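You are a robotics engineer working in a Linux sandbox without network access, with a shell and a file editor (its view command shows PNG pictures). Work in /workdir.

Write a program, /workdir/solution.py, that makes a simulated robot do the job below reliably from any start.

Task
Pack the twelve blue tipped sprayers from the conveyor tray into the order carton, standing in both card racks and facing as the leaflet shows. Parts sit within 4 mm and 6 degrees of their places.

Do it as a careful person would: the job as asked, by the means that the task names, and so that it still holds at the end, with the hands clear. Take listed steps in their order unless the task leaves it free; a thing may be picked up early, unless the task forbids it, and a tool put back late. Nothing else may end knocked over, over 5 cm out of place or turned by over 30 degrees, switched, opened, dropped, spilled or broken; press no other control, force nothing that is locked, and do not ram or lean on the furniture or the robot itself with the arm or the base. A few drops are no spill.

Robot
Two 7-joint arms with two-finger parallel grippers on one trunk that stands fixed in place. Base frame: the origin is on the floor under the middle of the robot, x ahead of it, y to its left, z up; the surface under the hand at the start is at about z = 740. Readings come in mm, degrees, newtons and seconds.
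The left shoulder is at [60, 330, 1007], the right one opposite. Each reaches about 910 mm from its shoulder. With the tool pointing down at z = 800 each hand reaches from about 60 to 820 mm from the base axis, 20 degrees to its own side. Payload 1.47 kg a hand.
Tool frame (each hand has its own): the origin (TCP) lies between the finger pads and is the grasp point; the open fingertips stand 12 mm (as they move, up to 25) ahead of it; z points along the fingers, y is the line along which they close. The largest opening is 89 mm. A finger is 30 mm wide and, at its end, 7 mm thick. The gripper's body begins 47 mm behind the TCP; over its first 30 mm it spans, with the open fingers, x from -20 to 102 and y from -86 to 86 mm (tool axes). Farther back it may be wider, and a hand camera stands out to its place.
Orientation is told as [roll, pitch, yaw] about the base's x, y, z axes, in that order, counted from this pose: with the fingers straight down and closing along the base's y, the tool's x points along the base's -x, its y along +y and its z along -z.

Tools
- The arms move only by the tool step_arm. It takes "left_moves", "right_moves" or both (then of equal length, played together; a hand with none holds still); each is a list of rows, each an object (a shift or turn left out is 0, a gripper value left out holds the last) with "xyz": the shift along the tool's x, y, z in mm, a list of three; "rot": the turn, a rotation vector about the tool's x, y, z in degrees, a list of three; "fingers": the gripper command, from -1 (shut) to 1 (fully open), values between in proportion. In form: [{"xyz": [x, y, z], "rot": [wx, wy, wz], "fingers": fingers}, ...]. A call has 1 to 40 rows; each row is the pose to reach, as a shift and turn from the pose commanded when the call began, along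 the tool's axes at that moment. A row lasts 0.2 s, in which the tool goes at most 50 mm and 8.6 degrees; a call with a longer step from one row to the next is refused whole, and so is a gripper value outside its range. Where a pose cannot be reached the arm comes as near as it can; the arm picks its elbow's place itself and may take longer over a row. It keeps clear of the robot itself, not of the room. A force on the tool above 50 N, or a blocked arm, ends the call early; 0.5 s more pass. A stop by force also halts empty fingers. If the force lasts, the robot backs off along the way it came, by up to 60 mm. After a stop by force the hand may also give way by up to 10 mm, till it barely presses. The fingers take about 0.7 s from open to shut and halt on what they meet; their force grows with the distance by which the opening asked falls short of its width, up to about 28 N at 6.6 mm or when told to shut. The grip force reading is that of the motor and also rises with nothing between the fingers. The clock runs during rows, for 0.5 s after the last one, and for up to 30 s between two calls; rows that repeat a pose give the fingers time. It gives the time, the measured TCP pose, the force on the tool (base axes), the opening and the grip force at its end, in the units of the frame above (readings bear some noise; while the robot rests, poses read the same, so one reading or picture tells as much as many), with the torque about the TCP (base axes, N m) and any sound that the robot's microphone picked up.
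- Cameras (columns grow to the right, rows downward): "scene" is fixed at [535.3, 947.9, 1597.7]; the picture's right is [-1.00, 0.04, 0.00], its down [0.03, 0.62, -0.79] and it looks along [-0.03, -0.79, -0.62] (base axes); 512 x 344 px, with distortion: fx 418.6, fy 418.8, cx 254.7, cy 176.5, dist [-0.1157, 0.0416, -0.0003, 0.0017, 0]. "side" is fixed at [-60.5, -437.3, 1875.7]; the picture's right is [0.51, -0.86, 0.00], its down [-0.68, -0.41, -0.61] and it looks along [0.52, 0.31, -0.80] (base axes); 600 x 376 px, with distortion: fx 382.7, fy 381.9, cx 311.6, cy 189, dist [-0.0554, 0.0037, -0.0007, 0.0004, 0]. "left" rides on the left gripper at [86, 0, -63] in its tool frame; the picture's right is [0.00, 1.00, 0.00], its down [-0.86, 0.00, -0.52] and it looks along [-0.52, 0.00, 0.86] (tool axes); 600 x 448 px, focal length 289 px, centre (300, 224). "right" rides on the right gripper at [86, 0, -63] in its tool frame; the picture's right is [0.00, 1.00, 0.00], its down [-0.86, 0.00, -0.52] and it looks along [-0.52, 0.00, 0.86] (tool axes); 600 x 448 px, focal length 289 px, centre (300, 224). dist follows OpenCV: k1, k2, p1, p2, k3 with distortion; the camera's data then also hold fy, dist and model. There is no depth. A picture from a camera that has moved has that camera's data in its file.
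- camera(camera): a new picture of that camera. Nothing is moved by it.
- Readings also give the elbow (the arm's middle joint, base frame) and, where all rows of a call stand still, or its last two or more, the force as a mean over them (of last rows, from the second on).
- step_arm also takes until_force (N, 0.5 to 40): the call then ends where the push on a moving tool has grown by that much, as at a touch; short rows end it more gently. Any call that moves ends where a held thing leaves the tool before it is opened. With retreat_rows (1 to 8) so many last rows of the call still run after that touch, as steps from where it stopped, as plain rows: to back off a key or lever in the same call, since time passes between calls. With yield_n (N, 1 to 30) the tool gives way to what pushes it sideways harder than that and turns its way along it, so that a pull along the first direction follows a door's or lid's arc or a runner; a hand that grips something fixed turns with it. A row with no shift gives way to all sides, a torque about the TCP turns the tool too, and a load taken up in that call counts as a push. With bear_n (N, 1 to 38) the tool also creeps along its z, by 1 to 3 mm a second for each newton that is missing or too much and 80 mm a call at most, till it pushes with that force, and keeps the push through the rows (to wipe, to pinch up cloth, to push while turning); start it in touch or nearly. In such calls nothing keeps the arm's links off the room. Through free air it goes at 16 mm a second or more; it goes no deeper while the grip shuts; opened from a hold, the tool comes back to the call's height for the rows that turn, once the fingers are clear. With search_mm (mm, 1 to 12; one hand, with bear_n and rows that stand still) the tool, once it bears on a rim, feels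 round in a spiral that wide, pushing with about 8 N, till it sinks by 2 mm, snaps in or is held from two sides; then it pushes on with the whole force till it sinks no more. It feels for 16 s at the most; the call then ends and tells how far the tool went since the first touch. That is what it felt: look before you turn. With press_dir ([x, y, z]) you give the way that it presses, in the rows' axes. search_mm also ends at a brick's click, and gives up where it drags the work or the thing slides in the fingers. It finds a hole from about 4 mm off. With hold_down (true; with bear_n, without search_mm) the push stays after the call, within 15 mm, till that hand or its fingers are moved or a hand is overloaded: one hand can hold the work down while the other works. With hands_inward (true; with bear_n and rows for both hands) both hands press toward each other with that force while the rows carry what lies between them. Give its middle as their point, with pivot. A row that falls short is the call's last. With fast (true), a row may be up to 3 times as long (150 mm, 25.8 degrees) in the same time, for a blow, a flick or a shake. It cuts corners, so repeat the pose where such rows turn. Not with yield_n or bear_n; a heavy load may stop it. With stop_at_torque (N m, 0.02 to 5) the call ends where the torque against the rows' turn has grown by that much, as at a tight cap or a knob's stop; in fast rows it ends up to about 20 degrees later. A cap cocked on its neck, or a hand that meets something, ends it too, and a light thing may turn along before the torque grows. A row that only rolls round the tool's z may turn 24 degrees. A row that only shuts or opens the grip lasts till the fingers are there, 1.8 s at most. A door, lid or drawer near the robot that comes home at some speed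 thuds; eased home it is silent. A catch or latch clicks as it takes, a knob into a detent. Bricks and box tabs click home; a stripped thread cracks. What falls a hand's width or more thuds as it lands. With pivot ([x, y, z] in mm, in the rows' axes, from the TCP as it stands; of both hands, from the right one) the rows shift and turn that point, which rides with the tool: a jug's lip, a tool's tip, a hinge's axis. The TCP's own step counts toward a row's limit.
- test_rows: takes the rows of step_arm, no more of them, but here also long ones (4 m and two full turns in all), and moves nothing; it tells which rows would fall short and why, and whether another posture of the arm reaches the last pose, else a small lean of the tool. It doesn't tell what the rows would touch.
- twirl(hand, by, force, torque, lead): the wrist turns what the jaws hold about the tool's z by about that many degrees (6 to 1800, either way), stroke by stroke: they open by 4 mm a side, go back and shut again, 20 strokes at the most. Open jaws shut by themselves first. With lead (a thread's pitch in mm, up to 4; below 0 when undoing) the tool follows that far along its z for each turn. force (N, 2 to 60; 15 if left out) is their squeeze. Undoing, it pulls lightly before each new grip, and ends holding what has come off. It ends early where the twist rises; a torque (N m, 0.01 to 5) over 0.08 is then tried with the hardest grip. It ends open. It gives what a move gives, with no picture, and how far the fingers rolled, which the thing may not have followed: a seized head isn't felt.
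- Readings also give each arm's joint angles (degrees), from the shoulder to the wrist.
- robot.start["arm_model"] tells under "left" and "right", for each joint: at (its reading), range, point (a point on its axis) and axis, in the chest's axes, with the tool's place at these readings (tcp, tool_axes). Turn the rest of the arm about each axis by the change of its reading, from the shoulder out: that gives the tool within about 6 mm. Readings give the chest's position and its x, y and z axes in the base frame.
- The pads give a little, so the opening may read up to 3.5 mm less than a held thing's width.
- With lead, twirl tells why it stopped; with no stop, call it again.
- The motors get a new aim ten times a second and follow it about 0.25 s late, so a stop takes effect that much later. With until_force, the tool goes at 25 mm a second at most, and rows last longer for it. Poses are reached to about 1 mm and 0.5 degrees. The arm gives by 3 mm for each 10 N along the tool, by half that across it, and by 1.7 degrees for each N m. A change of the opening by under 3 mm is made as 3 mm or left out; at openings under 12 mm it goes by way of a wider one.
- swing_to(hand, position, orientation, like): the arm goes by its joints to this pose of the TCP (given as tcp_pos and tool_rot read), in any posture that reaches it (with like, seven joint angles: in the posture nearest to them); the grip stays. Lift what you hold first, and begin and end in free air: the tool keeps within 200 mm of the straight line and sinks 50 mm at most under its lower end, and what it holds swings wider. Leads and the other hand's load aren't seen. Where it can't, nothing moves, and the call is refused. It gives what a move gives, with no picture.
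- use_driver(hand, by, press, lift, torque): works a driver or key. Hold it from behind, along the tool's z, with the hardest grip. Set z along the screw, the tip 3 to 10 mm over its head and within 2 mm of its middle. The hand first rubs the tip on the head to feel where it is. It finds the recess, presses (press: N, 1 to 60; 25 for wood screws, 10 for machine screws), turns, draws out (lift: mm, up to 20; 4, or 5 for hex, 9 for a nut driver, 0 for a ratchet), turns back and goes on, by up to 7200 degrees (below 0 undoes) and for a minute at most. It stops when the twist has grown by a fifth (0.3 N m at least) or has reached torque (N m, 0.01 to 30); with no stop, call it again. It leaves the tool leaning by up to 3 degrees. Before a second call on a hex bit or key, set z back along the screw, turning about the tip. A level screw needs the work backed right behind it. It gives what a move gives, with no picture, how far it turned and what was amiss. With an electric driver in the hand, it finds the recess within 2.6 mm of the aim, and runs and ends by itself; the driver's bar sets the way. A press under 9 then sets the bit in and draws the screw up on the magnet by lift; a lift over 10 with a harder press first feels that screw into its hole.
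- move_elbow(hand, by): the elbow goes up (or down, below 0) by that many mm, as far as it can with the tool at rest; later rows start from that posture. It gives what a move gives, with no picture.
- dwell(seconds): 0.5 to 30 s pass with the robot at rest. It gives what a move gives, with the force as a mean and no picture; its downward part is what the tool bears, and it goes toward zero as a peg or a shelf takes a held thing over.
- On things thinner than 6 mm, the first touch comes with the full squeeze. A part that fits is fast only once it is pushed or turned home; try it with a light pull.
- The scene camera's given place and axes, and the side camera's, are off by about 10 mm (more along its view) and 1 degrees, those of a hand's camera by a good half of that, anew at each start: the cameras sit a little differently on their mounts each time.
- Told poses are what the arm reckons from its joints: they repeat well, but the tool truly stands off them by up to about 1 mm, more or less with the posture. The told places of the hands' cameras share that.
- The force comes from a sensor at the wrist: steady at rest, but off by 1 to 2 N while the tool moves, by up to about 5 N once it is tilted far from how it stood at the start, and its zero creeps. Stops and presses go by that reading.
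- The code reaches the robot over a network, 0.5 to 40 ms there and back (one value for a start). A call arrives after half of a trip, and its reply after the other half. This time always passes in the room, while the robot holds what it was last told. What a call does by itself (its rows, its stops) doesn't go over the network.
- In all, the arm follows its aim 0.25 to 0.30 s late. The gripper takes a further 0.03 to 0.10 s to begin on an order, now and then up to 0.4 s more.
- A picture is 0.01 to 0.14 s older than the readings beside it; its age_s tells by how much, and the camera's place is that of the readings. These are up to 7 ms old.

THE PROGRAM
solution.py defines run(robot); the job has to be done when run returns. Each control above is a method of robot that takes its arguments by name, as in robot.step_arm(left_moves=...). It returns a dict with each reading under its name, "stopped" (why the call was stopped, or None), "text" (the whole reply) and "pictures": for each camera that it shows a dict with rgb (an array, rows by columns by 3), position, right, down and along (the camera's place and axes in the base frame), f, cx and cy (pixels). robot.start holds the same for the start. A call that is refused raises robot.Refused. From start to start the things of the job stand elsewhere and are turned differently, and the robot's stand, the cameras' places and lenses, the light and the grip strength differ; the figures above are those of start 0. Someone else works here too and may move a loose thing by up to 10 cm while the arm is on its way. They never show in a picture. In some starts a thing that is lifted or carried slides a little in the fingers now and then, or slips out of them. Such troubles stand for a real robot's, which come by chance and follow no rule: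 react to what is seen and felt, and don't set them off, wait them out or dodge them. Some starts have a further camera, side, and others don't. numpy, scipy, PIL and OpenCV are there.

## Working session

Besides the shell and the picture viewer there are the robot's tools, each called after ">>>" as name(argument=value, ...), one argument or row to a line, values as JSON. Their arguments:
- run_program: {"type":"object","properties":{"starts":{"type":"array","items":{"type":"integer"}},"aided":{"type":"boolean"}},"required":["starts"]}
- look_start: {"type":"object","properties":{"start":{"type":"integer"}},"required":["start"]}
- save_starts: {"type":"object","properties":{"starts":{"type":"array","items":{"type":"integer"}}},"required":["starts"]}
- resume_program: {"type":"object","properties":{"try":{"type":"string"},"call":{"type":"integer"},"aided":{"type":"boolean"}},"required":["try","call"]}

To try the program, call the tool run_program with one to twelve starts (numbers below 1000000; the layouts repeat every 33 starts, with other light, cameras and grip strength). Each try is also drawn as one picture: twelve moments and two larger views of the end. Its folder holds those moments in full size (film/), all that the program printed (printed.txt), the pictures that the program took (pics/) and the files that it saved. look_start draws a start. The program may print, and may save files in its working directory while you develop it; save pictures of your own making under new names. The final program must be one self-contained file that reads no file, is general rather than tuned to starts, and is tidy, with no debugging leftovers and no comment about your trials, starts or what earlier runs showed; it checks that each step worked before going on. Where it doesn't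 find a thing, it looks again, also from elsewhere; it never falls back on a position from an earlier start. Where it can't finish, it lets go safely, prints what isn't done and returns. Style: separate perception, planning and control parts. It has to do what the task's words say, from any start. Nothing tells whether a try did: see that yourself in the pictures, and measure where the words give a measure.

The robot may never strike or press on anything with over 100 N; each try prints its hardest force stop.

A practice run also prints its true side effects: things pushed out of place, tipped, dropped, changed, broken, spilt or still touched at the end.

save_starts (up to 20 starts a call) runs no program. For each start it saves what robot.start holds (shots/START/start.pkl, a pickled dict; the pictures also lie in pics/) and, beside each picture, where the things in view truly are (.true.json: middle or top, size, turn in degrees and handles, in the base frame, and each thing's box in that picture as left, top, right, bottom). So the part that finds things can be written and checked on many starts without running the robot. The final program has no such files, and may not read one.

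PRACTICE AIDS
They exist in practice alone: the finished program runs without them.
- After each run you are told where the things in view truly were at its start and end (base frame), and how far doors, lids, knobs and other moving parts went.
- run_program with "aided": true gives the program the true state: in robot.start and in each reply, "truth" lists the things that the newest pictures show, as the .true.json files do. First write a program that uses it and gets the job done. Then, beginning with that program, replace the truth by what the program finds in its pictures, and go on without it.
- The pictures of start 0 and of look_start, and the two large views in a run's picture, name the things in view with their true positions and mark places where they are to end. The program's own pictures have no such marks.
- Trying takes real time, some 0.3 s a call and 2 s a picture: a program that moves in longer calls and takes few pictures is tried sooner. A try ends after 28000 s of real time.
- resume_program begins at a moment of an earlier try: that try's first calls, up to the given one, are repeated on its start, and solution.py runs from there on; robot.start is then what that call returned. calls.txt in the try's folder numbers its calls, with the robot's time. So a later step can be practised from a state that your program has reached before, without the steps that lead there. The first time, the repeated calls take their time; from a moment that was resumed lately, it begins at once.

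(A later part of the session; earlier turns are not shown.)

```bash
cd /workdir && ls && wc -l src/*.py
```

```text
build.py
core.py
dev
mont.py
pics
runs
shots
solution.py
src
src_015
start0
tools_sum.py
  141 src/a_head.py
  378 src/b_vision.py
  154 src/c_sprayer.py
  224 src/d_plan.py
  139 src/e_arm.py
  486 src/f_job.py
 1522 total
```

```bash
cd /workdir && cat src/a_head.py src/d_plan.py src/e_arm.py
```

```text
"""Packs twelve blue tipped sprayers into the order carton, as the leaflet shows.

The two card racks go into the carton side by side; six sprayers then stand in the far half with
their tips to the robot's left, and six in the near half with their tips to its right.

Lengths are in mm and angles in degrees. A pose is a 4 x 4 matrix in the robot's base frame.
"""
import collections
import contextlib
import itertools

import cv2
import numpy as np
from scipy import ndimage
from scipy.spatial.transform import Rotation

# ======================================================================================
# Shapes of the things and of the robot
# ======================================================================================

TABLE_Z = 740.0
TRAY_DECK_Z = 850.0

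# Carton: origin in the middle of its floor, x along its length.
CARTON_FLOOR_Z = 746.0
CARTON_HALF = (160.2, 97.4)
CARTON_WALL_HEIGHT = (136.5, 141.0)          # end walls, side walls

# Rack: origin in the middle of its deck, x along its length. A card tab stands across the middle.
RACK_HEIGHT = 74.0
RACK_HALF = (158.0, 47.0)
RACK_SLOT_Y = 48.5
TAB_HEIGHT = 64.0
HOLES = np.array([[-131, 8, 0], [-82.5, 8, 0], [-34, 8, 0],
                  [34, -8, 0], [82.5, -8, 0], [131, -8, 0]], float)
RECESS_RADIUS = 16.3
RECESS_DEPTH = 4.0

# Sprayer: origin in the middle of the collar's foot, x toward the tip.
# Head and nozzle are given by their cross sections: x, half width, bottom, top.
HEAD = np.array([[-30.5, 10.6, 28.5, 57.6], [-22.0, 13.2, 23.4, 62.2], [2.6, 13.4, 23.0, 61.0],
                 [3.6, 13.9, 23.0, 60.95], [16.8, 11.45, 33.0, 58.1]])
NOZZLE = np.array([[16.8, 8.45, 36.4, 53.2], [43.5, 8.8, 36.2, 53.5], [45.8, 6.5, 37.5, 51.3]])
# Lines across its top that show from close by: kind of edge, x, z, half length.
SPRAYER_LINES = (("light", 43.5, 53.5, 7), ("seam", 29.8, 53.3, 7.5), ("light", 16.8, 58.1, 9),
                 ("colour", 3.35, 61.0, 11))
COLLAR_RADIUS = 15.0
TUBE_LENGTH = 62.0
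TUBE_TIP = (0.0, 0.0, -TUBE_LENGTH)

# Robot.
SHOULDER = {"left": np.array([60.0, 330.0, 1007.0]), "right": np.array([60.0, -330.0, 1007.0])}
FULL_OPENING = 89.0
CAMERA_IN_TOOL = np.array([[0.0, -0.856, -0.517, 86.0], [1.0, 0.0, 0.0, 0.0],
                           [0.0, -0.517, 0.856, -63.5], [0.0, 0.0, 0.0, 1.0]])


# ======================================================================================
# Geometry
# ======================================================================================

def shift(x=0.0, y=0.0, z=0.0):
    pose = np.eye(4)
    pose[:3, 3] = x, y, z
    return pose


def twist(vector):
    """The pose given by a shift and a rotation vector."""
    pose = shift(*vector[:3])
    pose[:3, :3] = cv2.Rodrigues(np.radians(np.asarray(vector[3:6], float)))[0]
    return pose


def as_vector(pose):
    return np.append(pose[:3, 3], Rotation.from_matrix(pose[:3, :3]).as_rotvec(degrees=True))


def turn(axis, angle):
    return twist([0, 0, 0] + [angle * (axis == name) for name in "xyz"])


def upright(x, y, z, yaw=0.0):
    return shift(x, y, z) @ turn("z", yaw)


def inverse(pose):
    return np.linalg.inv(pose)


def carry(pose, points):
    """Points moved by a pose, or by each of a stack of poses."""
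    points = np.asarray(points, float)
    moved = points @ np.swapaxes(pose[..., :3, :3], -1, -2)
    return moved + (pose[..., None, :3, 3] if points.ndim > 1 else pose[..., :3, 3])


def wrap(angle, period=360.0):
    return (angle + period / 2) % period - period / 2


def yaw_of(pose):
    return np.degrees(np.arctan2(pose[1, 0], pose[0, 0]))


def tilt_of(pose):
    return np.degrees(np.arccos(np.clip(pose[2, 2], -1, 1)))


def gap(a, b):
    """Distance and angle between two poses."""
    return np.linalg.norm(as_vector(inverse(a) @ b).reshape(2, 3), axis=1)


def between(a, b, share):
    """The pose that lies this share of the straight way from a to b."""
    return a @ twist(share * as_vector(inverse(a) @ b))


def flat_distance(a, b):
    return np.hypot(*(a[:2, 3] - b[:2, 3]))


def unit(vectors):
    return vectors / np.maximum(np.linalg.norm(vectors, axis=-1, keepdims=True), 1e-9)


def span(reach, step):
    """Values from -reach to reach."""
    count = int(round(reach / step))
    return np.arange(-count, count + 1) * float(step)


def varied(pose, pivot, xs=(0,), ys=(0,), zs=(0,), rolls=(0,), pitches=(0,), yaws=(0,)):
    """A stack of poses: this one, shifted and turned about the pivot in all the given ways."""
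    turns = np.array([shift(*pivot) @ twist([0, 0, 0, *angles]) @ inverse(shift(*pivot))
                      for angles in itertools.product(rolls, pitches, yaws)])
    shifts = np.array([shift(*step) for step in itertools.product(xs, ys, zs)])
    return (pose @ shifts[:, None] @ turns[None]).reshape(-1, 4, 4)


# ======================================================================================
# Planning
# ======================================================================================

class Trouble(Exception):
    """A step did not work."""


class Dropped(Trouble):
    """The held thing has left the fingers."""


REACH = 643.0
FINGERS_DOWN = np.diag([1.0, -1.0, -1.0, 1.0])


def hand_pose(heading, lean):
    """Fingers down, the camera toward the heading, and the wrist leaning away from the camera."""
    return turn("z", heading) @ turn("y", -lean) @ FINGERS_DOWN


HOME = {"left": (shift(440, 450, 1100) @ hand_pose(-90, 25), [0, -5, -10, 105, 25, 75, -95]),
        "right": (shift(440, -470, 1100) @ hand_pose(90, 25), [0, -5, 10, 105, 25, 75, -95])}


# ---- Paths and reach ----------------------------------------------------------------

def straight_path(corners, step):
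    """Poses on straight lines through the corners, at most `step` mm, and as many degrees up to 8, apart."""
    path = corners[:1]
    for start, end in zip(corners, corners[1:]):
        count = int(max(1, *np.ceil(gap(start, end) / (step, min(step, 8.0)))))
        path += [between(start, end, k / count) for k in range(1, count + 1)]
    return path


def nearest_on_path(path, pose):
    points = []
    for start, end in zip(path, path[1:]):
        along = end[:3, 3] - start[:3, 3]
        share = (pose[:3, 3] - start[:3, 3]) @ along / max(along @ along, 1e-9)
        points.append(between(start, end, np.clip(share, 0, 1)))
    return min(points, key=lambda point: gap(point, pose).sum())


def stretch(hand, tool):
    """How far upper arm and forearm have to span for this pose of the tool."""
    axis = tool[:3, 2]
    wrist = tool[:3, 3] - 247 * axis - SHOULDER[hand]
    along = wrist @ axis
    return np.hypot(np.sqrt(wrist @ wrist - along ** 2) - 76, along)


def wrist_turn(hand, tool):
    """The angle between the camera's side of the hand and the way from the shoulder; it must stay below 165."""
    outward = tool[:2, 3] - SHOULDER[hand][:2]
    return abs(wrap(yaw_of(tool) - np.degrees(np.arctan2(outward[1], outward[0]))))


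def within_reach(hand, tool):
    """The pose, moved level toward the shoulder as far as the reach demands."""
    inward = unit(np.append(SHOULDER[hand][:2] - tool[:2, 3], 0))
    for distance in range(0, 400, 4):
        if stretch(hand, shift(*distance * inward) @ tool) <= REACH:
            return shift(*distance * inward) @ tool
    raise Trouble("a pose is out of reach")


def least_tilt(hand, tools, start=0.0):
    """The smallest tilt toward the robot, from the start on, at which all of tools(tilt) are within reach."""
    for tilt in np.arange(start, 40, 0.5):
        if all(stretch(hand, tool) <= REACH for tool in tools(tilt)):
            return tilt
    raise Trouble("a place is out of reach")


def tipped(pose, tilt, pivot):
    """The pose, tipped toward the robot about a point."""
    return shift(*pivot) @ turn("y", -tilt) @ inverse(shift(*pivot)) @ pose


def ring(radius, count):
    """Level shifts all around a place."""
    angles = np.radians(np.arange(count) * 360 / count)
    return [shift(radius * np.cos(angle), radius * np.sin(angle), 0) for angle in angles]


# ---- Views --------------------------------------------------------------------------

def viewpoint(hand, x, y, z, heading, lean=25):
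    """The tool's pose that brings the camera to a place, or as near to it as the arm reaches.

    The heading counts toward the other arm's side.
    """
    turned = hand_pose(heading if hand == "right" else -heading, lean)
    return within_reach(hand, shift(*np.array([x, y, z]) - carry(turned, CAMERA_IN_TOOL[:3, 3])) @ turned)


def survey_points(hand, x, y, z):
    """Views of one spot from several sides and heights, as needed to find a camera's mount."""
    side = 1 if hand == "right" else -1
    views = ((0, 0, 0, 90, 25), (-50, -40, -30, 45, 32), (30, 0, -90, 0, 12), (-60, 30, 0, -35, 25),
             (-20, -70, -50, 20, 25), (0, 50, -40, 105, 10), (0, 0, -100, 85, 25))
    return [viewpoint(hand, x + dx, y + side * dy, z + dz, heading, lean) for dx, dy, dz, heading, lean in views]


# ---- Racks --------------------------------------------------------------------------

TAB_GRIP_HEIGHT = 44.0
TAB_NIP_HEIGHT = 66.0            # with the fingertips alone, which fit between two sprayers
TAB_WIDTHS = (2.0, 7.0)
RACK_CARRY_HEIGHT = 164.0        # over its place in the carton


def slot_of(carton, index):
    """The place of the left or the right rack."""
    return carton @ shift(0, (1, -1)[index] * RACK_SLOT_Y, RACK_HEIGHT)


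def rack_error(rack, slot):
    """How far a rack's holes are from their places at the most."""
    return np.linalg.norm(carry(rack, HOLES) - carry(slot, HOLES), axis=1).max()


def rack_grip(rack, grip, tilt):
    return tipped(rack @ grip, tilt, (rack @ grip)[:3, 3])


def plan_rack_grip(rack, height, goals):
    """How to hold a rack that is to pass these poses: the tool's pose in its frame, and the tilt to get at it."""
    plans = []
    for heading, lean in itertools.product((90, -90), (0, 8, 16, 24)):
        grip = shift(0, 0, height) @ hand_pose(heading, lean)
        if wrist_turn("right", rack @ grip) > 150 or any(stretch("right", goal @ grip) > REACH for goal in goals):
            continue
        with contextlib.suppress(Trouble):
            tilt = least_tilt("right", lambda t: [shift(0, 0, up) @ rack_grip(rack, grip, t) for up in (0, 45)])
            plans.append((tilt + lean / 20 + (heading < 0), grip, tilt))
    if not plans:
        raise Trouble("a rack is out of reach")
    return min(plans, key=lambda plan: plan[0])[1:]


# ---- Sprayers -----------------------------------------------------------------------

Place = collections.namedtuple("Place", "rack hole heading")

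# The far half with the tips to the left, then the near half. No sprayer stands behind the one being set.
PLACES = ([Place(rack, hole, 90) for hole in (5, 4, 3) for rack in (0, 1)]
          + [Place(rack, hole, -90) for hole in (2, 1, 0) for rack in (1, 0)])
# The left hand takes every sprayer from the tray. Those for the far half it hands on by way of this place.
RELAY = Place(0, 1, 0)

SPRAYER_GRIP = shift(-7, 0, 58) @ hand_pose(0, 25)
HEAD_WIDTHS = (24.0, 33.0)
CARRY_TIP_Z = 935.0
WALL_TILT = 4.5                  # keeps the outer finger off the carton's end wall


def seat_of(rack, place):
    return rack @ upright(*HOLES[place.hole] - [0, 0, RECESS_DEPTH], place.heading)


def wall_tilt(place):
    return {0: -WALL_TILT, len(HOLES) - 1: WALL_TILT}.get(place.hole, 0.0)


def sits_right(sprayer, seat, leniency=1.0):
    error = inverse(seat) @ sprayer
    off = np.linalg.norm((carry(error, HEAD_MIDDLE) - HEAD_MIDDLE)[:2])
    return max(off / 3.2, tilt_of(error) / 4.5, abs(yaw_of(error)) / 3.5) < leniency


def between_fingers(held):
    """A sprayer's pose in the tool's frame, as it is when the shut fingers have centred and aligned its head."""
    slid = SPRAYER_GRIP @ held
    x, _, z = carry(slid, HEAD_MIDDLE)
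    pitch = np.degrees(np.arctan2(-slid[2, 0], slid[0, 0]))
    return inverse(SPRAYER_GRIP) @ shift(x, 0, z) @ turn("y", pitch) @ inverse(shift(*HEAD_MIDDLE))


def around_head(sprayer, grip, tilt):
    """The tool's pose with the tilted, open fingers on either side of a sprayer's head."""
    return tipped(sprayer @ grip, tilt, carry(sprayer, HEAD_MIDDLE))


def opening_around_head(tilt, play):
    return 2 * HEAD[:, 1].max() + 21 * abs(np.sin(np.radians(tilt))) + 2 * play


class Passage:
    """A sprayer's way into or out of its hole, tipped toward the robot no more than walls and reach demand."""

    def __init__(self, hand, seat, held=inverse(SPRAYER_GRIP), tilt=0.0):
        self.hand, self.seat, self.grip = hand, seat, inverse(held)
        self.tilt = least_tilt(hand, lambda t: [around_head(seat, self.grip, t) @ shift(0, 0, -up) for up in (0, 25)],
                               tilt)

    def seated(self, tilt):
        """The sprayer on the edge of its collar, which leans clear of the recess's rim."""
        edge = self.seat[:3, 3] - [np.sign(tilt) * COLLAR_RADIUS, 0, 0]
        return shift(0.6 * RECESS_DEPTH * np.tan(np.radians(tilt))) @ tipped(self.seat, tilt, edge)

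    def tool(self, lift):
        """The tool's pose with the sprayer drawn up along its tube by so much."""
        def tool(tilt):
            return self.seated(tilt) @ shift(0, 0, lift) @ self.grip

        return tool(least_tilt(self.hand, lambda tilt: [tool(tilt)], self.tilt))

    def aloft(self, tip_z):
        """The tool's pose with the tube's tip at this height right over the hole."""
        tip = np.append(self.seat[:2, 3], tip_z)

        def tool(tilt):
            return tipped(upright(*tip + [0, 0, TUBE_LENGTH], yaw_of(self.seat)), tilt, tip) @ self.grip

        return tool(least_tilt(self.hand, lambda tilt: [tool(tilt)]))

    def lift_at(self, tool):
        """How far the sprayer is from being seated at this pose of the tool."""
        return (inverse(self.seated(self.tilt)) @ tool @ inverse(self.grip))[2, 3]


# ======================================================================================
# Control
# ======================================================================================

class Arm:
    """Moves one arm by poses in the base frame and takes its camera's pictures."""
    LEVEL = np.diag([-1.0, 1.0, -1.0])

    def __init__(self, robot, hand):
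        self.robot, self.hand = robot, hand
        self.reading = robot.start
        self.aim = self.pose         # the pose last commanded, from which the next rows count
        self.camera_in_tool = inverse(self.pose) @ told_pose(robot.start["pictures"][hand])
        self.mount = np.eye(4)       # the camera's true place against its told one
        self.held = None             # the held thing's pose in the tool's frame
        self.width = 0.0             # the opening at which it was gripped
        self.source = None           # where it was taken from

    @property
    def pose(self):
        pose = shift(*self.reading[self.hand + "_tcp_pos"])
        turned = Rotation.from_euler("xyz", self.reading[self.hand + "_tool_rot"], degrees=True)
        pose[:3, :3] = turned.as_matrix() @ self.LEVEL
        return pose

    @property
    def opening(self):
        return self.reading[self.hand + "_opening"]

    def call(self, tool, **arguments):
        try:
            self.reading = tool(**arguments)
        except self.robot.Refused as refusal:
            raise Trouble(f"the {self.hand} arm refused a move: {refusal}") from refusal

    def check_hold(self):
        if self.held is not None and (self.opening < self.width / 2 or "left the tool" in str(self.reading["stopped"])):
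            self.held, self.aim = None, self.pose
            raise Dropped(f"something slipped out of the {self.hand} hand")

    def play(self, targets, step, opening=None, **options):
        """Leads the tool through the targets in straight lines. Tells why it was stopped, if it was."""
        path = straight_path([self.aim, *targets], step)
        while len(path) > 1:
            part, path = path[:39], path[38:]
            vectors = [as_vector(inverse(self.aim) @ pose).tolist() for pose in part[1:] + part[-1:] * 2]
            fingers = {} if opening is None else {"fingers": 2 * opening / FULL_OPENING - 1}
            rows = [{"xyz": vector[:3], "rot": vector[3:], **fingers} for vector in vectors]
            self.call(self.robot.step_arm, **{self.hand + "_moves": rows}, **options)
            stopped = self.reading["stopped"]
            self.aim = nearest_on_path(part, self.pose) if stopped else between(part[-1], self.pose, 0.4)
            if (gap(self.aim, self.pose) > (2.0, 1.2)).any():
                self.aim = self.pose
            self.check_hold()
            if stopped:
                return stopped
        return None

    def move(self, *targets, step=45.0, opening=None):
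        """A move through free air."""
        for way in (targets, targets[-1:]):
            stopped = self.play(way, step, opening)
            if stopped and "force" in stopped:
                raise Trouble(f"the {self.hand} hand met something: {stopped}")
            if not stopped and (gap(self.pose, targets[-1]) < (3, 2)).all():
                return
        raise Trouble(f"the {self.hand} arm did not get where it should")

    def touch(self, *targets, step=5.0, force=3.0):
        """A slow move that ends at the first touch. Tells whether it touched."""
        return bool(self.play(targets, step, until_force=force))

    def feel(self, target, step=5.0, force=3.0):
        """A slow move that ends where a touch is felt twice at the same spot. Tells whether it was."""
        last = None
        for _ in range(6):
            if not self.touch(target, step=step, force=force):
                return False
            if gap(self.aim, target)[0] < 1 or last is not None and gap(last, self.pose)[0] < 1.5:
                break
            last, step = self.pose, min(step, 2.5)
        return True

    def set_fingers(self, opening):
        self.held = None
        self.call(self.robot.step_arm, **{self.hand + "_moves": [{"fingers": 2 * opening / FULL_OPENING - 1}]})

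    def seize(self, held, widths):
        """Shuts the fingers on a thing with this pose in the tool's frame. Tells whether its width is as expected."""
        former = self.opening
        self.set_fingers(0)
        if widths[0] < self.opening < widths[1]:
            self.held, self.width, self.source = held, self.opening, self.pose @ held
        else:
            self.set_fingers(former)
        return self.held is not None

    def back_off(self, distance, step=10.0):
        """Draws the hand back along its fingers."""
        self.move(self.aim @ shift(0, 0, -distance), step=step)

    def lift(self, height, step=15.0):
        """Raises the held thing along its own upright axis."""
        self.move(self.aim @ self.held @ shift(0, 0, height) @ inverse(self.held), step=step)

    def put_back(self):
        """Sets the held thing, which must hang free, down where it was taken from."""
        grip = inverse(self.held)
        self.move(within_reach(self.hand, shift(0, 0, 170) @ self.source @ grip),
                  within_reach(self.hand, self.source @ shift(0, 0, 80) @ grip), step=25)
        self.feel(self.source @ grip)
        self.set_fingers(self.width + 8)
        self.back_off(40)

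    def rise(self, z, step=45.0):
        if self.aim[2, 3] < z - 3:
            self.move(within_reach(self.hand, shift(0, 0, z - self.aim[2, 3]) @ self.aim), step=step)

    def go_home(self):
        """To the waiting place beside the work, in a posture from which all later moves are possible."""
        home, posture = HOME[self.hand]
        if (gap(home, self.pose) < (5, 3)).all():
            return
        self.rise(1010 if self.held is None else 1100)
        angles = Rotation.from_matrix(home[:3, :3] @ self.LEVEL).as_euler("xyz", degrees=True)
        self.call(self.robot.swing_to, hand=self.hand, position=home[:3, 3].tolist(), orientation=angles.tolist(),
                  like=posture)
        self.aim = home if (gap(home, self.pose) < (3, 2)).all() else self.pose
        self.check_hold()

    def look(self):
        picture = self.robot.camera(camera=self.hand)["pictures"][self.hand]
        return View(picture, self.camera_in_tool, self.mount, self.opening)

    def look_from(self, *targets, **options):
        self.move(*targets, **options)
        return self.look()
```

```bash
cd /workdir && cat src/f_job.py
```

```text
# ======================================================================================
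# The job
# ======================================================================================

TABLE_DECK_Z = TABLE_Z + RACK_HEIGHT
CARTON_DECK_Z = CARTON_FLOOR_Z + RACK_HEIGHT


class Packer:
    def __init__(self, robot):
        self.left, self.right = Arm(robot, "left"), Arm(robot, "right")
        self.carton = None
        self.racks = []              # poses of the racks in the carton, left one first
        self.rack_offset = np.eye(4)     # where the hand has to bring a rack against where it is then seen
        self.tray = []               # poses of the sprayers that wait in the tray
        self.seats = {}              # for the places that hold a sprayer, where its seat was found
        self.hole_offsets = collections.defaultdict(list)    # by heading: a hole seen from near against from afar
        self.packed = set()          # places whose sprayer was seen to sit right
        self.lost = False            # a sprayer has slipped out of a hand

    # ---- Looking around -------------------------------------------------------------

    def calibrate(self, arm, x, y, deck_z):
        for dx, dy, height in ((0, 0, 340), (-30, 20, 320), (10, -20, 380)):
            views = [arm.look_from(pose) for pose in survey_points(arm.hand, x + dx, y + dy, deck_z + height)]
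            mount = find_mount(views, deck_z)
            if mount is not None:
                arm.mount = mount
                return
        raise Trouble(f"the {arm.hand} camera could not be calibrated on the racks")

    def find_loose_racks(self, spread=ON_A_LEVEL):
        """The racks that stand on the table, the one nearest to the carton first."""
        for x, y in ((590, -430), (600, -280), (560, -600), (480, -430)):
            view = self.right.look_from(viewpoint("right", x, y, 1190, 60))
            racks = [pose for pose, _ in find_racks(view, TABLE_DECK_Z, spread)
                     if self.carton is None or flat_distance(pose, self.carton) > 120]
            if racks:
                return sorted(racks, key=lambda pose: -pose[1, 3])
        return []

    def find_carton(self):
        for x, y in ((590, -100), (560, -200), (600, 0)):
            view = self.right.look_from(viewpoint("right", x, y, 1220, 60))
            rough, _ = spot_carton(view, x + span(200, 2.5), y + span(200, 2.5), 2)
            self.carton = fit_carton(self.right.look_from(viewpoint("right", *rough[:2, 3], 1130, 90)), rough)
            if self.carton is not None:
                return
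        raise Trouble("the carton was not found")

    def views_into_carton(self):
        """Views from several sides, in each of which the carton has been measured anew."""
        for dx, dy, heading in ((0, -55, 90), (-50, -20, 45), (-30, 0, 0)):
            view = self.right.look_from(viewpoint("right", *self.carton[:2, 3] + [dx, dy], 1175, heading))
            carton = fit_carton(view, self.carton)
            if carton is not None:
                self.carton = carton
                yield view

    def look_around(self):
        self.left.go_home()
        self.right.go_home()
        racks = self.find_loose_racks((8, 8, 8, 1, 1, 3))
        if not racks:
            raise Trouble("no rack was found on the table")
        self.calibrate(self.right, *np.mean([pose[:2, 3] for pose in racks], axis=0), TABLE_DECK_Z)
        self.find_carton()

    # ---- Racks ----------------------------------------------------------------------

    def count_racks(self, expected, reckoned=None):
        """Measures the racks that stand in the carton. `reckoned` is where the hand has just left one."""
        self.racks = []
        for view in self.views_into_carton():
            racks = [pose for pose, _ in find_racks(view, CARTON_DECK_Z) if flat_distance(pose, self.carton) < 70]
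            self.racks = max(self.racks, sorted(racks, key=lambda pose: -pose[1, 3]), key=len)
            if len(racks) >= expected:
                break
        for rack in self.racks:
            if reckoned is not None and flat_distance(rack, reckoned) < 4:
                self.rack_offset = shift(reckoned[0, 3] - rack[0, 3])

    def take_rack(self, rack, goals):
        """Grips a rack on the table by its tab, following it if it is moved meanwhile."""
        arm = self.right
        for _ in range(5):
            grip, tilt = plan_rack_grip(rack, TAB_GRIP_HEIGHT, goals)
            tool = rack_grip(rack, grip, tilt)
            arm.move(within_reach("right", shift(0, 0, 115) @ tool), opening=40)
            for height in (115, 45, 0):
                if height == 45:
                    arm.move(shift(0, 0, height) @ tool, step=20)
                elif height == 0 and arm.feel(tool):
                    break
                seen = [pose for pose, _ in find_racks(arm.look(), TABLE_DECK_Z) if flat_distance(pose, rack) < 125]
                if not seen:
                    raise Trouble("a rack is no longer where it was")
                former, rack = rack, min(seen, key=lambda pose: flat_distance(pose, rack))
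                if flat_distance(rack, former) > 4 or abs(wrap(yaw_of(rack) - yaw_of(former))) > 3:
                    break
                tool = rack_grip(rack, grip, tilt)
            else:
                if arm.seize(inverse(grip), TAB_WIDTHS):
                    return
            arm.rise(tool[2, 3] + 45, step=15)
        raise Trouble("a rack could not be gripped")

    def check_rack_grip(self):
        arm = self.right
        view = arm.look()
        pose = fit_held_rack(view, view.tool @ arm.held)
        if pose is not None:
            arm.held = inverse(view.tool) @ pose

    def lower_rack(self, slot, entry):
        """Lowers the held rack into the carton beside its slot, moves it over and sets it down."""
        arm = self.right

        def tool(x, y, height):
            return self.rack_offset @ slot @ shift(x, y, height) @ inverse(arm.held)

        arm.move(shift(0, 0, 40) @ arm.aim, step=15)
        arm.rise(tool(0, 0, RACK_CARRY_HEIGHT)[2, 3], step=25)
        for x in (0, 0, 2.5, -2.5):
            arm.move(tool(x, entry, RACK_CARRY_HEIGHT), step=30)
            self.check_rack_grip()
            arm.move(tool(x, entry, 156))
            if not arm.feel(tool(x, entry, 130), step=3):
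                break
        else:
            raise Trouble("a rack does not go into the carton")
        if abs(entry) > 10:
            arm.feel(tool(0, entry, 16))
        arm.feel(tool(0, 0, 16 if abs(entry) > 10 else 130))
        arm.feel(tool(0, 0, 16))
        self.check_rack_grip()
        arm.feel(tool(0, 0, 7), step=2)
        arm.touch(tool(0, 0, -1), step=2)
        if (arm.pose @ arm.held)[2, 3] > CARTON_DECK_Z + 6:
            raise Trouble("a rack does not go down to the carton's floor")
        return self.release_rack(arm.held, 24)

    def release_rack(self, held, opening):
        """Lets go of a rack that stands. Gives its pose as the hand reckons it."""
        arm = self.right
        reckoned = arm.pose @ held
        arm.set_fingers(opening)
        arm.back_off(45)
        arm.rise(1040)
        return reckoned

    def shift_rack(self, rack, slot):
        """Nips the tab of a rack that stands in the carton, and slides it to its slot."""
        arm = self.right
        rack, slot = self.rack_offset @ rack, self.rack_offset @ slot
        grip, tilt = plan_rack_grip(rack, TAB_NIP_HEIGHT, [slot])
        tool = rack_grip(rack, grip, tilt)
        arm.move(within_reach("right", shift(0, 0, 80) @ tool), shift(0, 0, 30) @ tool, opening=14)
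        if arm.feel(tool) or not arm.seize(inverse(grip), TAB_WIDTHS):
            raise Trouble("a rack's tab could not be gripped")
        with contextlib.suppress(Trouble):
            arm.lift(2.5)
            arm.feel(shift(0, 0, 2.5) @ slot @ grip)
            arm.touch(shift(0, 0, -0.5) @ slot @ grip, step=1)
        return self.release_rack(inverse(grip), 14)

    def pack_rack(self, index):
        """Sees to it that a rack stands in this slot, unless one does already."""
        if len(self.racks) <= index:
            slot, entry = slot_of(self.carton, index), (-80, 3)[index]
            racks = self.find_loose_racks()
            if not racks:
                raise Trouble("no rack was found on the table")
            self.take_rack(racks[0], [slot @ shift(0, 0, 16), slot @ shift(0, entry, RACK_CARRY_HEIGHT)])
            self.count_racks(index + 1, self.lower_rack(slot, entry))
        for tolerance in (1.8, 2.2, 2.6, None):
            if len(self.racks) <= index:
                raise Trouble("a rack is not seen in the carton")
            errors = [rack_error(rack, slot_of(self.carton, k)) for k, rack in enumerate(self.racks)]
            worst = int(np.argmax(errors))
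            if tolerance is None or errors[worst] < tolerance:
                break
            self.count_racks(index + 1, self.shift_rack(self.racks[worst], slot_of(self.carton, worst)))
        if errors[worst] > 4:
            raise Trouble("a rack does not stay in its slot")
        self.right.go_home()

    def after_rack_trouble(self):
        """Puts a rack that is still held back, and sees where the racks are now."""
        if self.right.held is not None:
            self.right.lift(max(0.0, 984 - (self.right.pose @ self.right.held)[2, 3]))
            self.right.put_back()
        self.right.rise(1040, step=20)
        self.right.go_home()
        self.count_racks(len(self.racks) + 1)

    # ---- Sprayers -------------------------------------------------------------------

    def find_in_tray(self):
        """The blue tipped sprayers in the tray, those nearest to the robot first."""
        x, y = self.carton[:2, 3] + [0, 320]
        wanted, sprayers = len(PLACES) - len(self.seats) - (self.right.held is not None), []
        for dx, dy in ((-10, 0), (-70, -50), (50, 60), (50, -50), (-70, 60), (0, 180)):
            view = self.left.look_from(viewpoint("left", x + dx, y + dy, 1190, 90))
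            for pose in find_upright_sprayers(view, TRAY_DECK_Z, (x - 250, x + 250), (y - 200, y + 350)):
                if all(flat_distance(pose, other) > 25 for other in sprayers):
                    sprayers.append(pose)
            if len(sprayers) >= wanted:
                break
        nearest = min((pose[0, 3] for pose in sprayers), default=0)
        return sorted(sprayers, key=lambda pose: (round((pose[0, 3] - nearest) / 55), pose[1, 3]))

    def look_at_sprayer(self, arm, seat, fit):
        """Measures the sprayer that stands at or near this seat. Gives None if there is none."""
        tilt = Passage(arm.hand, seat).tilt
        way = [within_reach(arm.hand, shift(0, 0, 150) @ seat @ SPRAYER_GRIP)] * (flat_distance(arm.pose, seat) > 60)
        for back, height in ((0, 85), (15, 110), (-15, 70)):
            above = seat @ shift(-back, 0, height) @ SPRAYER_GRIP
            view = arm.look_from(*way, within_reach(arm.hand, tipped(above, tilt, above[:3, 3])), opening=42)
            pose, share = fit(view, seat)
            if share > GOOD_FIT:
                return pose
            way = []
        return None

    def check_grip(self, arm, view):
        """Measures the held sprayer anew. Tells whether it has slid in the fingers."""
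        seen, share = fit_held_sprayer(view, view.tool @ arm.held)
        if share < GOOD_FIT:
            return False
        former, now = arm.held, inverse(view.tool) @ seen
        # The head is centred between the fingers, so what it seems to be off by is the camera's own error.
        arm.mount = view.mount = shift(-carry(now, HEAD_MIDDLE)[1]) @ view.mount
        arm.held = between_fingers(now)
        return np.linalg.norm(carry(arm.held, TUBE_TIP) - carry(former, TUBE_TIP)) > 1.5

    def grip_sprayer(self, arm, sprayer, seat, play, tilt=0.0):
        """Closes the fingers on a sprayer's head, straightening it over its seat."""
        standing = upright(*carry(sprayer, HEAD_MIDDLE), yaw_of(sprayer)) @ inverse(shift(*HEAD_MIDDLE))
        passage = Passage(arm.hand, upright(*seat[:3, 3], yaw_of(sprayer)), tilt=tilt)
        around = around_head(standing, SPRAYER_GRIP, passage.tilt)
        arm.move(within_reach(arm.hand, around @ shift(0, 0, -42)), around @ shift(0, 0, -30),
                 opening=opening_around_head(passage.tilt, play), step=20)
        if arm.feel(around) and gap(arm.pose, around)[0] > 5:
            raise Trouble("the fingers do not get around a sprayer")
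        across = (inverse(around) @ passage.tool(0))[1, 3]
        if abs(across) > 1:
            arm.touch(around @ shift(0, across, 0), step=2, force=5)
        if not arm.seize(between_fingers(inverse(around) @ sprayer), HEAD_WIDTHS):
            raise Trouble("the fingers did not close on a sprayer's head")
        self.check_grip(arm, arm.look())

    def take_sprayer(self, arm, seat, fit):
        """Draws the sprayer that stands at this seat out of its hole."""
        sprayer = self.look_at_sprayer(arm, seat, fit)
        if sprayer is None:
            raise Trouble("a sprayer is no longer where it was")
        seat = sprayer if tilt_of(sprayer) < 0.1 else upright(*seat[:3, 3], yaw_of(sprayer))
        self.grip_sprayer(arm, sprayer, seat, 6)
        passage = Passage(arm.hand, seat, arm.held)
        arm.move(*(passage.tool(lift) for lift in (10, 40, TUBE_LENGTH + 14)), step=20)
        arm.move(passage.aloft(CARRY_TIP_Z))

    def free_beside(self, place):
        taken = {other[:2] for other in self.seats}
        return [hole for hole in range(len(HOLES)) if abs(hole - place.hole) == 1 and (place.rack, hole) not in taken]

    def bring_over(self, arm, place):
        """Carries the held sprayer to where the camera sees its hole. Gives the seat."""
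        for back, nearer in ((85, 0), (100, 20), (75, -20)):
            behind = shift(-nearer, 0, 0) @ seat_of(self.racks[place.rack], place) @ shift(-back, 0, 0)
            view = arm.look_from(Passage(arm.hand, behind, arm.held).aloft(CARRY_TIP_Z))
            self.check_grip(arm, view)
            rack, seen = refit_rack(view, self.racks[place.rack], place.hole, [place.hole] + self.free_beside(place))
            if place.hole in seen:
                self.racks[place.rack] = rack
                offset = np.median(self.hole_offsets[place.heading][-3:] or [(0, 0)], axis=0)
                return shift(*offset) @ seat_of(rack, place)
        raise Trouble("the next hole is not seen to be free")

    def sight_hole(self, arm, view, place, seat):
        """The seat as measured from close by on the free holes beside it; the sprayer hides its own."""
        sprayer, far = view.tool @ arm.held, seat_of(self.racks[place.rack], place)
        rack, seen = refit_rack(view, shift(*seat[:2, 3] - far[:2, 3]) @ self.racks[place.rack], place.hole,
                                self.free_beside(place), lambda points: behind_sprayer(view, sprayer, points))
        return seat_of(rack, place) if seen else seat

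    def thread_tube(self, arm, place, seat):
        """Lowers the tube through the hole. Gives the seat under the spot where it went in."""
        def passage():
            return Passage(arm.hand, seat @ nudge, arm.held, wall_tilt(place))

        way = [Passage(arm.hand, seat, arm.held).aloft(905)]
        for nudge in [np.eye(4)] * 2 + ring(4, 4) + ring(7, 8):
            for _ in range(3):
                view, way = arm.look_from(*way, passage().tool(TUBE_LENGTH + 18), step=25), []
                if not self.check_grip(arm, view):
                    break
            arm.touch(passage().tool(TUBE_LENGTH + 12), passage().tool(TUBE_LENGTH - 12), step=3, force=2)
            if passage().lift_at(arm.pose) < TUBE_LENGTH - 6:
                return seat @ nudge
            arm.lift(10)
        raise Trouble("a sprayer's tube does not find its hole")

    def set_down(self, arm, place, seat):
        """Lowers the collar into its recess, feeling around if it lands on the deck, and lets go."""
        arm.touch(Passage(arm.hand, seat, arm.held, wall_tilt(place)).tool(14))
        nudges = [np.eye(4)] * 2 + ring(1.4, 4) + ring(2.4, 6) + [np.eye(4)]
        for nudge in nudges:
            view = arm.look()
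            self.check_grip(arm, view)
            seat = self.sight_hole(arm, view, place, seat)
            passage = Passage(arm.hand, seat @ nudge, arm.held, wall_tilt(place))
            arm.touch(passage.tool(9), passage.tool(-0.5), step=2, force=2)
            height = passage.lift_at(arm.pose)
            if height < RECESS_DEPTH / 2 or nudge is nudges[-1] and height < RECESS_DEPTH + 2:
                break
            arm.lift(max(14 - height, 4))
        else:
            raise Trouble("a sprayer does not go down to its seat")
        self.seats[place] = passage.seat
        # A sprayer that is tipped a little rights itself. One that is tipped farther is pushed up first.
        surplus = max(0.0, passage.tilt - WALL_TILT)
        arm.set_fingers(opening_around_head(surplus, 2.0))
        if surplus:
            arm.move(around_head(passage.seated(WALL_TILT), passage.grip, surplus), step=2)
        arm.back_off(28, step=7)

    def put(self, arm, place):
        seat = self.thread_tube(arm, place, self.bring_over(arm, place))
        self.set_down(arm, place, seat)
        far = seat_of(self.racks[place.rack], place)
        self.hole_offsets[place.heading].append(self.seats[place][:2, 3] - far[:2, 3])

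    def settle(self, arm, place):
        """Checks that the sprayer at this place sits right, and sets it anew if it does not."""
        for attempt in range(4):
            seat = self.seats[place]
            sprayer = self.look_at_sprayer(arm, seat, fit_sprayer_in_hole)
            if sprayer is None:
                del self.seats[place]
                self.lost = True
                raise Trouble("a sprayer is not seen in its hole")
            if sits_right(sprayer, seat, 1 + attempt / 8):
                self.packed.add(place)
                return
            if attempt < 3:
                self.grip_sprayer(arm, sprayer, seat, 2.3, wall_tilt(place))
                del self.seats[place]
                arm.lift(10, step=5)
                self.set_down(arm, place, seat)
        raise Trouble("a sprayer does not sit right")

    def load_left_hand(self):
        if self.left.held is None:
            self.tray = self.tray or self.find_in_tray()
            if not self.tray:
                raise Trouble("no blue tipped sprayer is left in the tray")
            self.take_sprayer(self.left, self.tray.pop(0), fit_upright_sprayer)

    def load_right_hand(self):
        if self.right.held is None:
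            if RELAY not in self.seats:
                self.load_left_hand()
                self.put(self.left, RELAY)
            self.left.go_home()
            try:
                self.take_sprayer(self.right, self.seats[RELAY], fit_sprayer_in_hole)
            finally:
                del self.seats[RELAY]

    def pack_sprayer(self, place):
        """Sees to it that a sprayer sits right at this place, going on from wherever things are."""
        arm = self.right if place.heading > 0 else self.left
        if place not in self.seats:
            self.load_right_hand() if arm is self.right else self.load_left_hand()
            self.put(arm, place)
        self.settle(arm, place)
        arm.go_home()

    def after_sprayer_trouble(self, place):
        """Gets the hands clear and sees where the sprayer that was on its way is now."""
        self.clear_hands()
        self.tray = []
        if self.left.held is not None or self.right.held is not None:
            return
        arm = self.right if place.heading > 0 else self.left
        for spot in [place] + [RELAY] * (arm is self.right):
            seat = seat_of(self.racks[spot.rack], spot)
            if spot not in self.seats and self.look_at_sprayer(arm, seat, fit_sprayer_in_hole) is not None:
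                self.seats[spot] = seat
        arm.go_home()

    # ---- The whole ------------------------------------------------------------------

    def clear_hands(self):
        """Draws both hands out of the work and to their waiting places, with what they hold."""
        for arm in sorted((self.left, self.right), key=lambda arm: -gap(HOME[arm.hand][0], arm.pose)[0]):
            if arm.pose[2, 3] < 990:
                arm.back_off(30) if arm.held is None else arm.lift(TUBE_LENGTH + 10)
            arm.go_home()

    def measure_sprayers(self):
        """The packed sprayers' poses against their places in the carton, for those that are seen upright."""
        errors = {}
        for view in self.views_into_carton():
            for place in self.packed - set(errors):
                seat = seat_of(slot_of(self.carton, place.rack), place)
                pose, share = fit_upright_sprayer(view, seat)
                if share > GOOD_FIT:
                    errors[place] = np.append(pose[:2, 3] - seat[:2, 3], wrap(yaw_of(pose) - yaw_of(seat)))
            if len(errors) == len(self.packed):
                break
        return errors

    def inspect(self):
        """Measures the packed carton from above. Centres a rack that has crept, and unmarks what does not sit right."""
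        for attempt in range(3):
            errors = self.measure_sprayers()
            doubtful, moved = self.packed - set(errors), False
            for index in range(len(self.racks)):
                own = {place: error for place, error in errors.items() if place.rack == index}
                if not own:
                    continue
                creep = np.median([error[:2] for error in own.values()], axis=0)
                doubtful |= {place for place, error in own.items()
                             if np.hypot(*error[:2] - creep) > 3.2 or abs(error[2]) > 4.5}
                worst = max(np.hypot(*error[:2]) for error in own.values())
                if attempt < 2 and worst > 2.9 and np.hypot(*creep) > 1.2:
                    slot, moved = slot_of(self.carton, index), True
                    self.shift_rack(shift(*creep) @ slot, slot)
                    for place in own:
                        self.seats[place] = shift(*-creep) @ self.seats[place]
            if not moved:
                break
        self.packed -= doubtful
        self.right.go_home()

    def insist(self, step, recover, tries):
        """Does a step, getting over what goes wrong in it. Tells whether it was done."""
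        for _ in range(tries):
            try:
                step()
                return True
            except Trouble as trouble:
                print("Trouble:", trouble)
            with contextlib.suppress(Trouble):
                recover()
        return False

    def calibrate_left(self):
        self.calibrate(self.left, *self.carton[:2, 3] + [-20, 0], CARTON_DECK_Z)
        self.left.go_home()

    def work(self):
        if not (self.insist(self.look_around, self.clear_hands, 2)
                and all(self.insist(lambda: self.pack_rack(index), self.after_rack_trouble, 6) for index in (0, 1))
                and self.insist(self.calibrate_left, self.clear_hands, 2)):
            return
        for _ in range(2):
            for place in PLACES:
                if place not in self.packed:
                    self.insist(lambda: self.pack_sprayer(place), lambda: self.after_sprayer_trouble(place), 4)
            self.insist(self.inspect, self.clear_hands, 2)
            if len(self.packed) == len(PLACES):
                return

    def finish(self):
        """Lets go of anything still held, gets the hands clear and tells what is not done."""
        for arm in (self.left, self.right):
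            with contextlib.suppress(Trouble):
                if arm.held is not None:
                    arm.put_back()
                arm.go_home()
        missing = [f"{('left', 'right')[index]} rack" for index in range(len(self.racks), 2)]
        missing += [f"sprayer {place.hole + 1} from the near end of the {('left', 'right')[place.rack]} rack"
                    for place in PLACES if place not in self.packed]
        print("Not done: " + "; ".join(missing) if missing else "Both racks and all twelve sprayers are packed.")


def run(robot):
    packer = Packer(robot)
    try:
        packer.work()
    finally:
        packer.finish()
```

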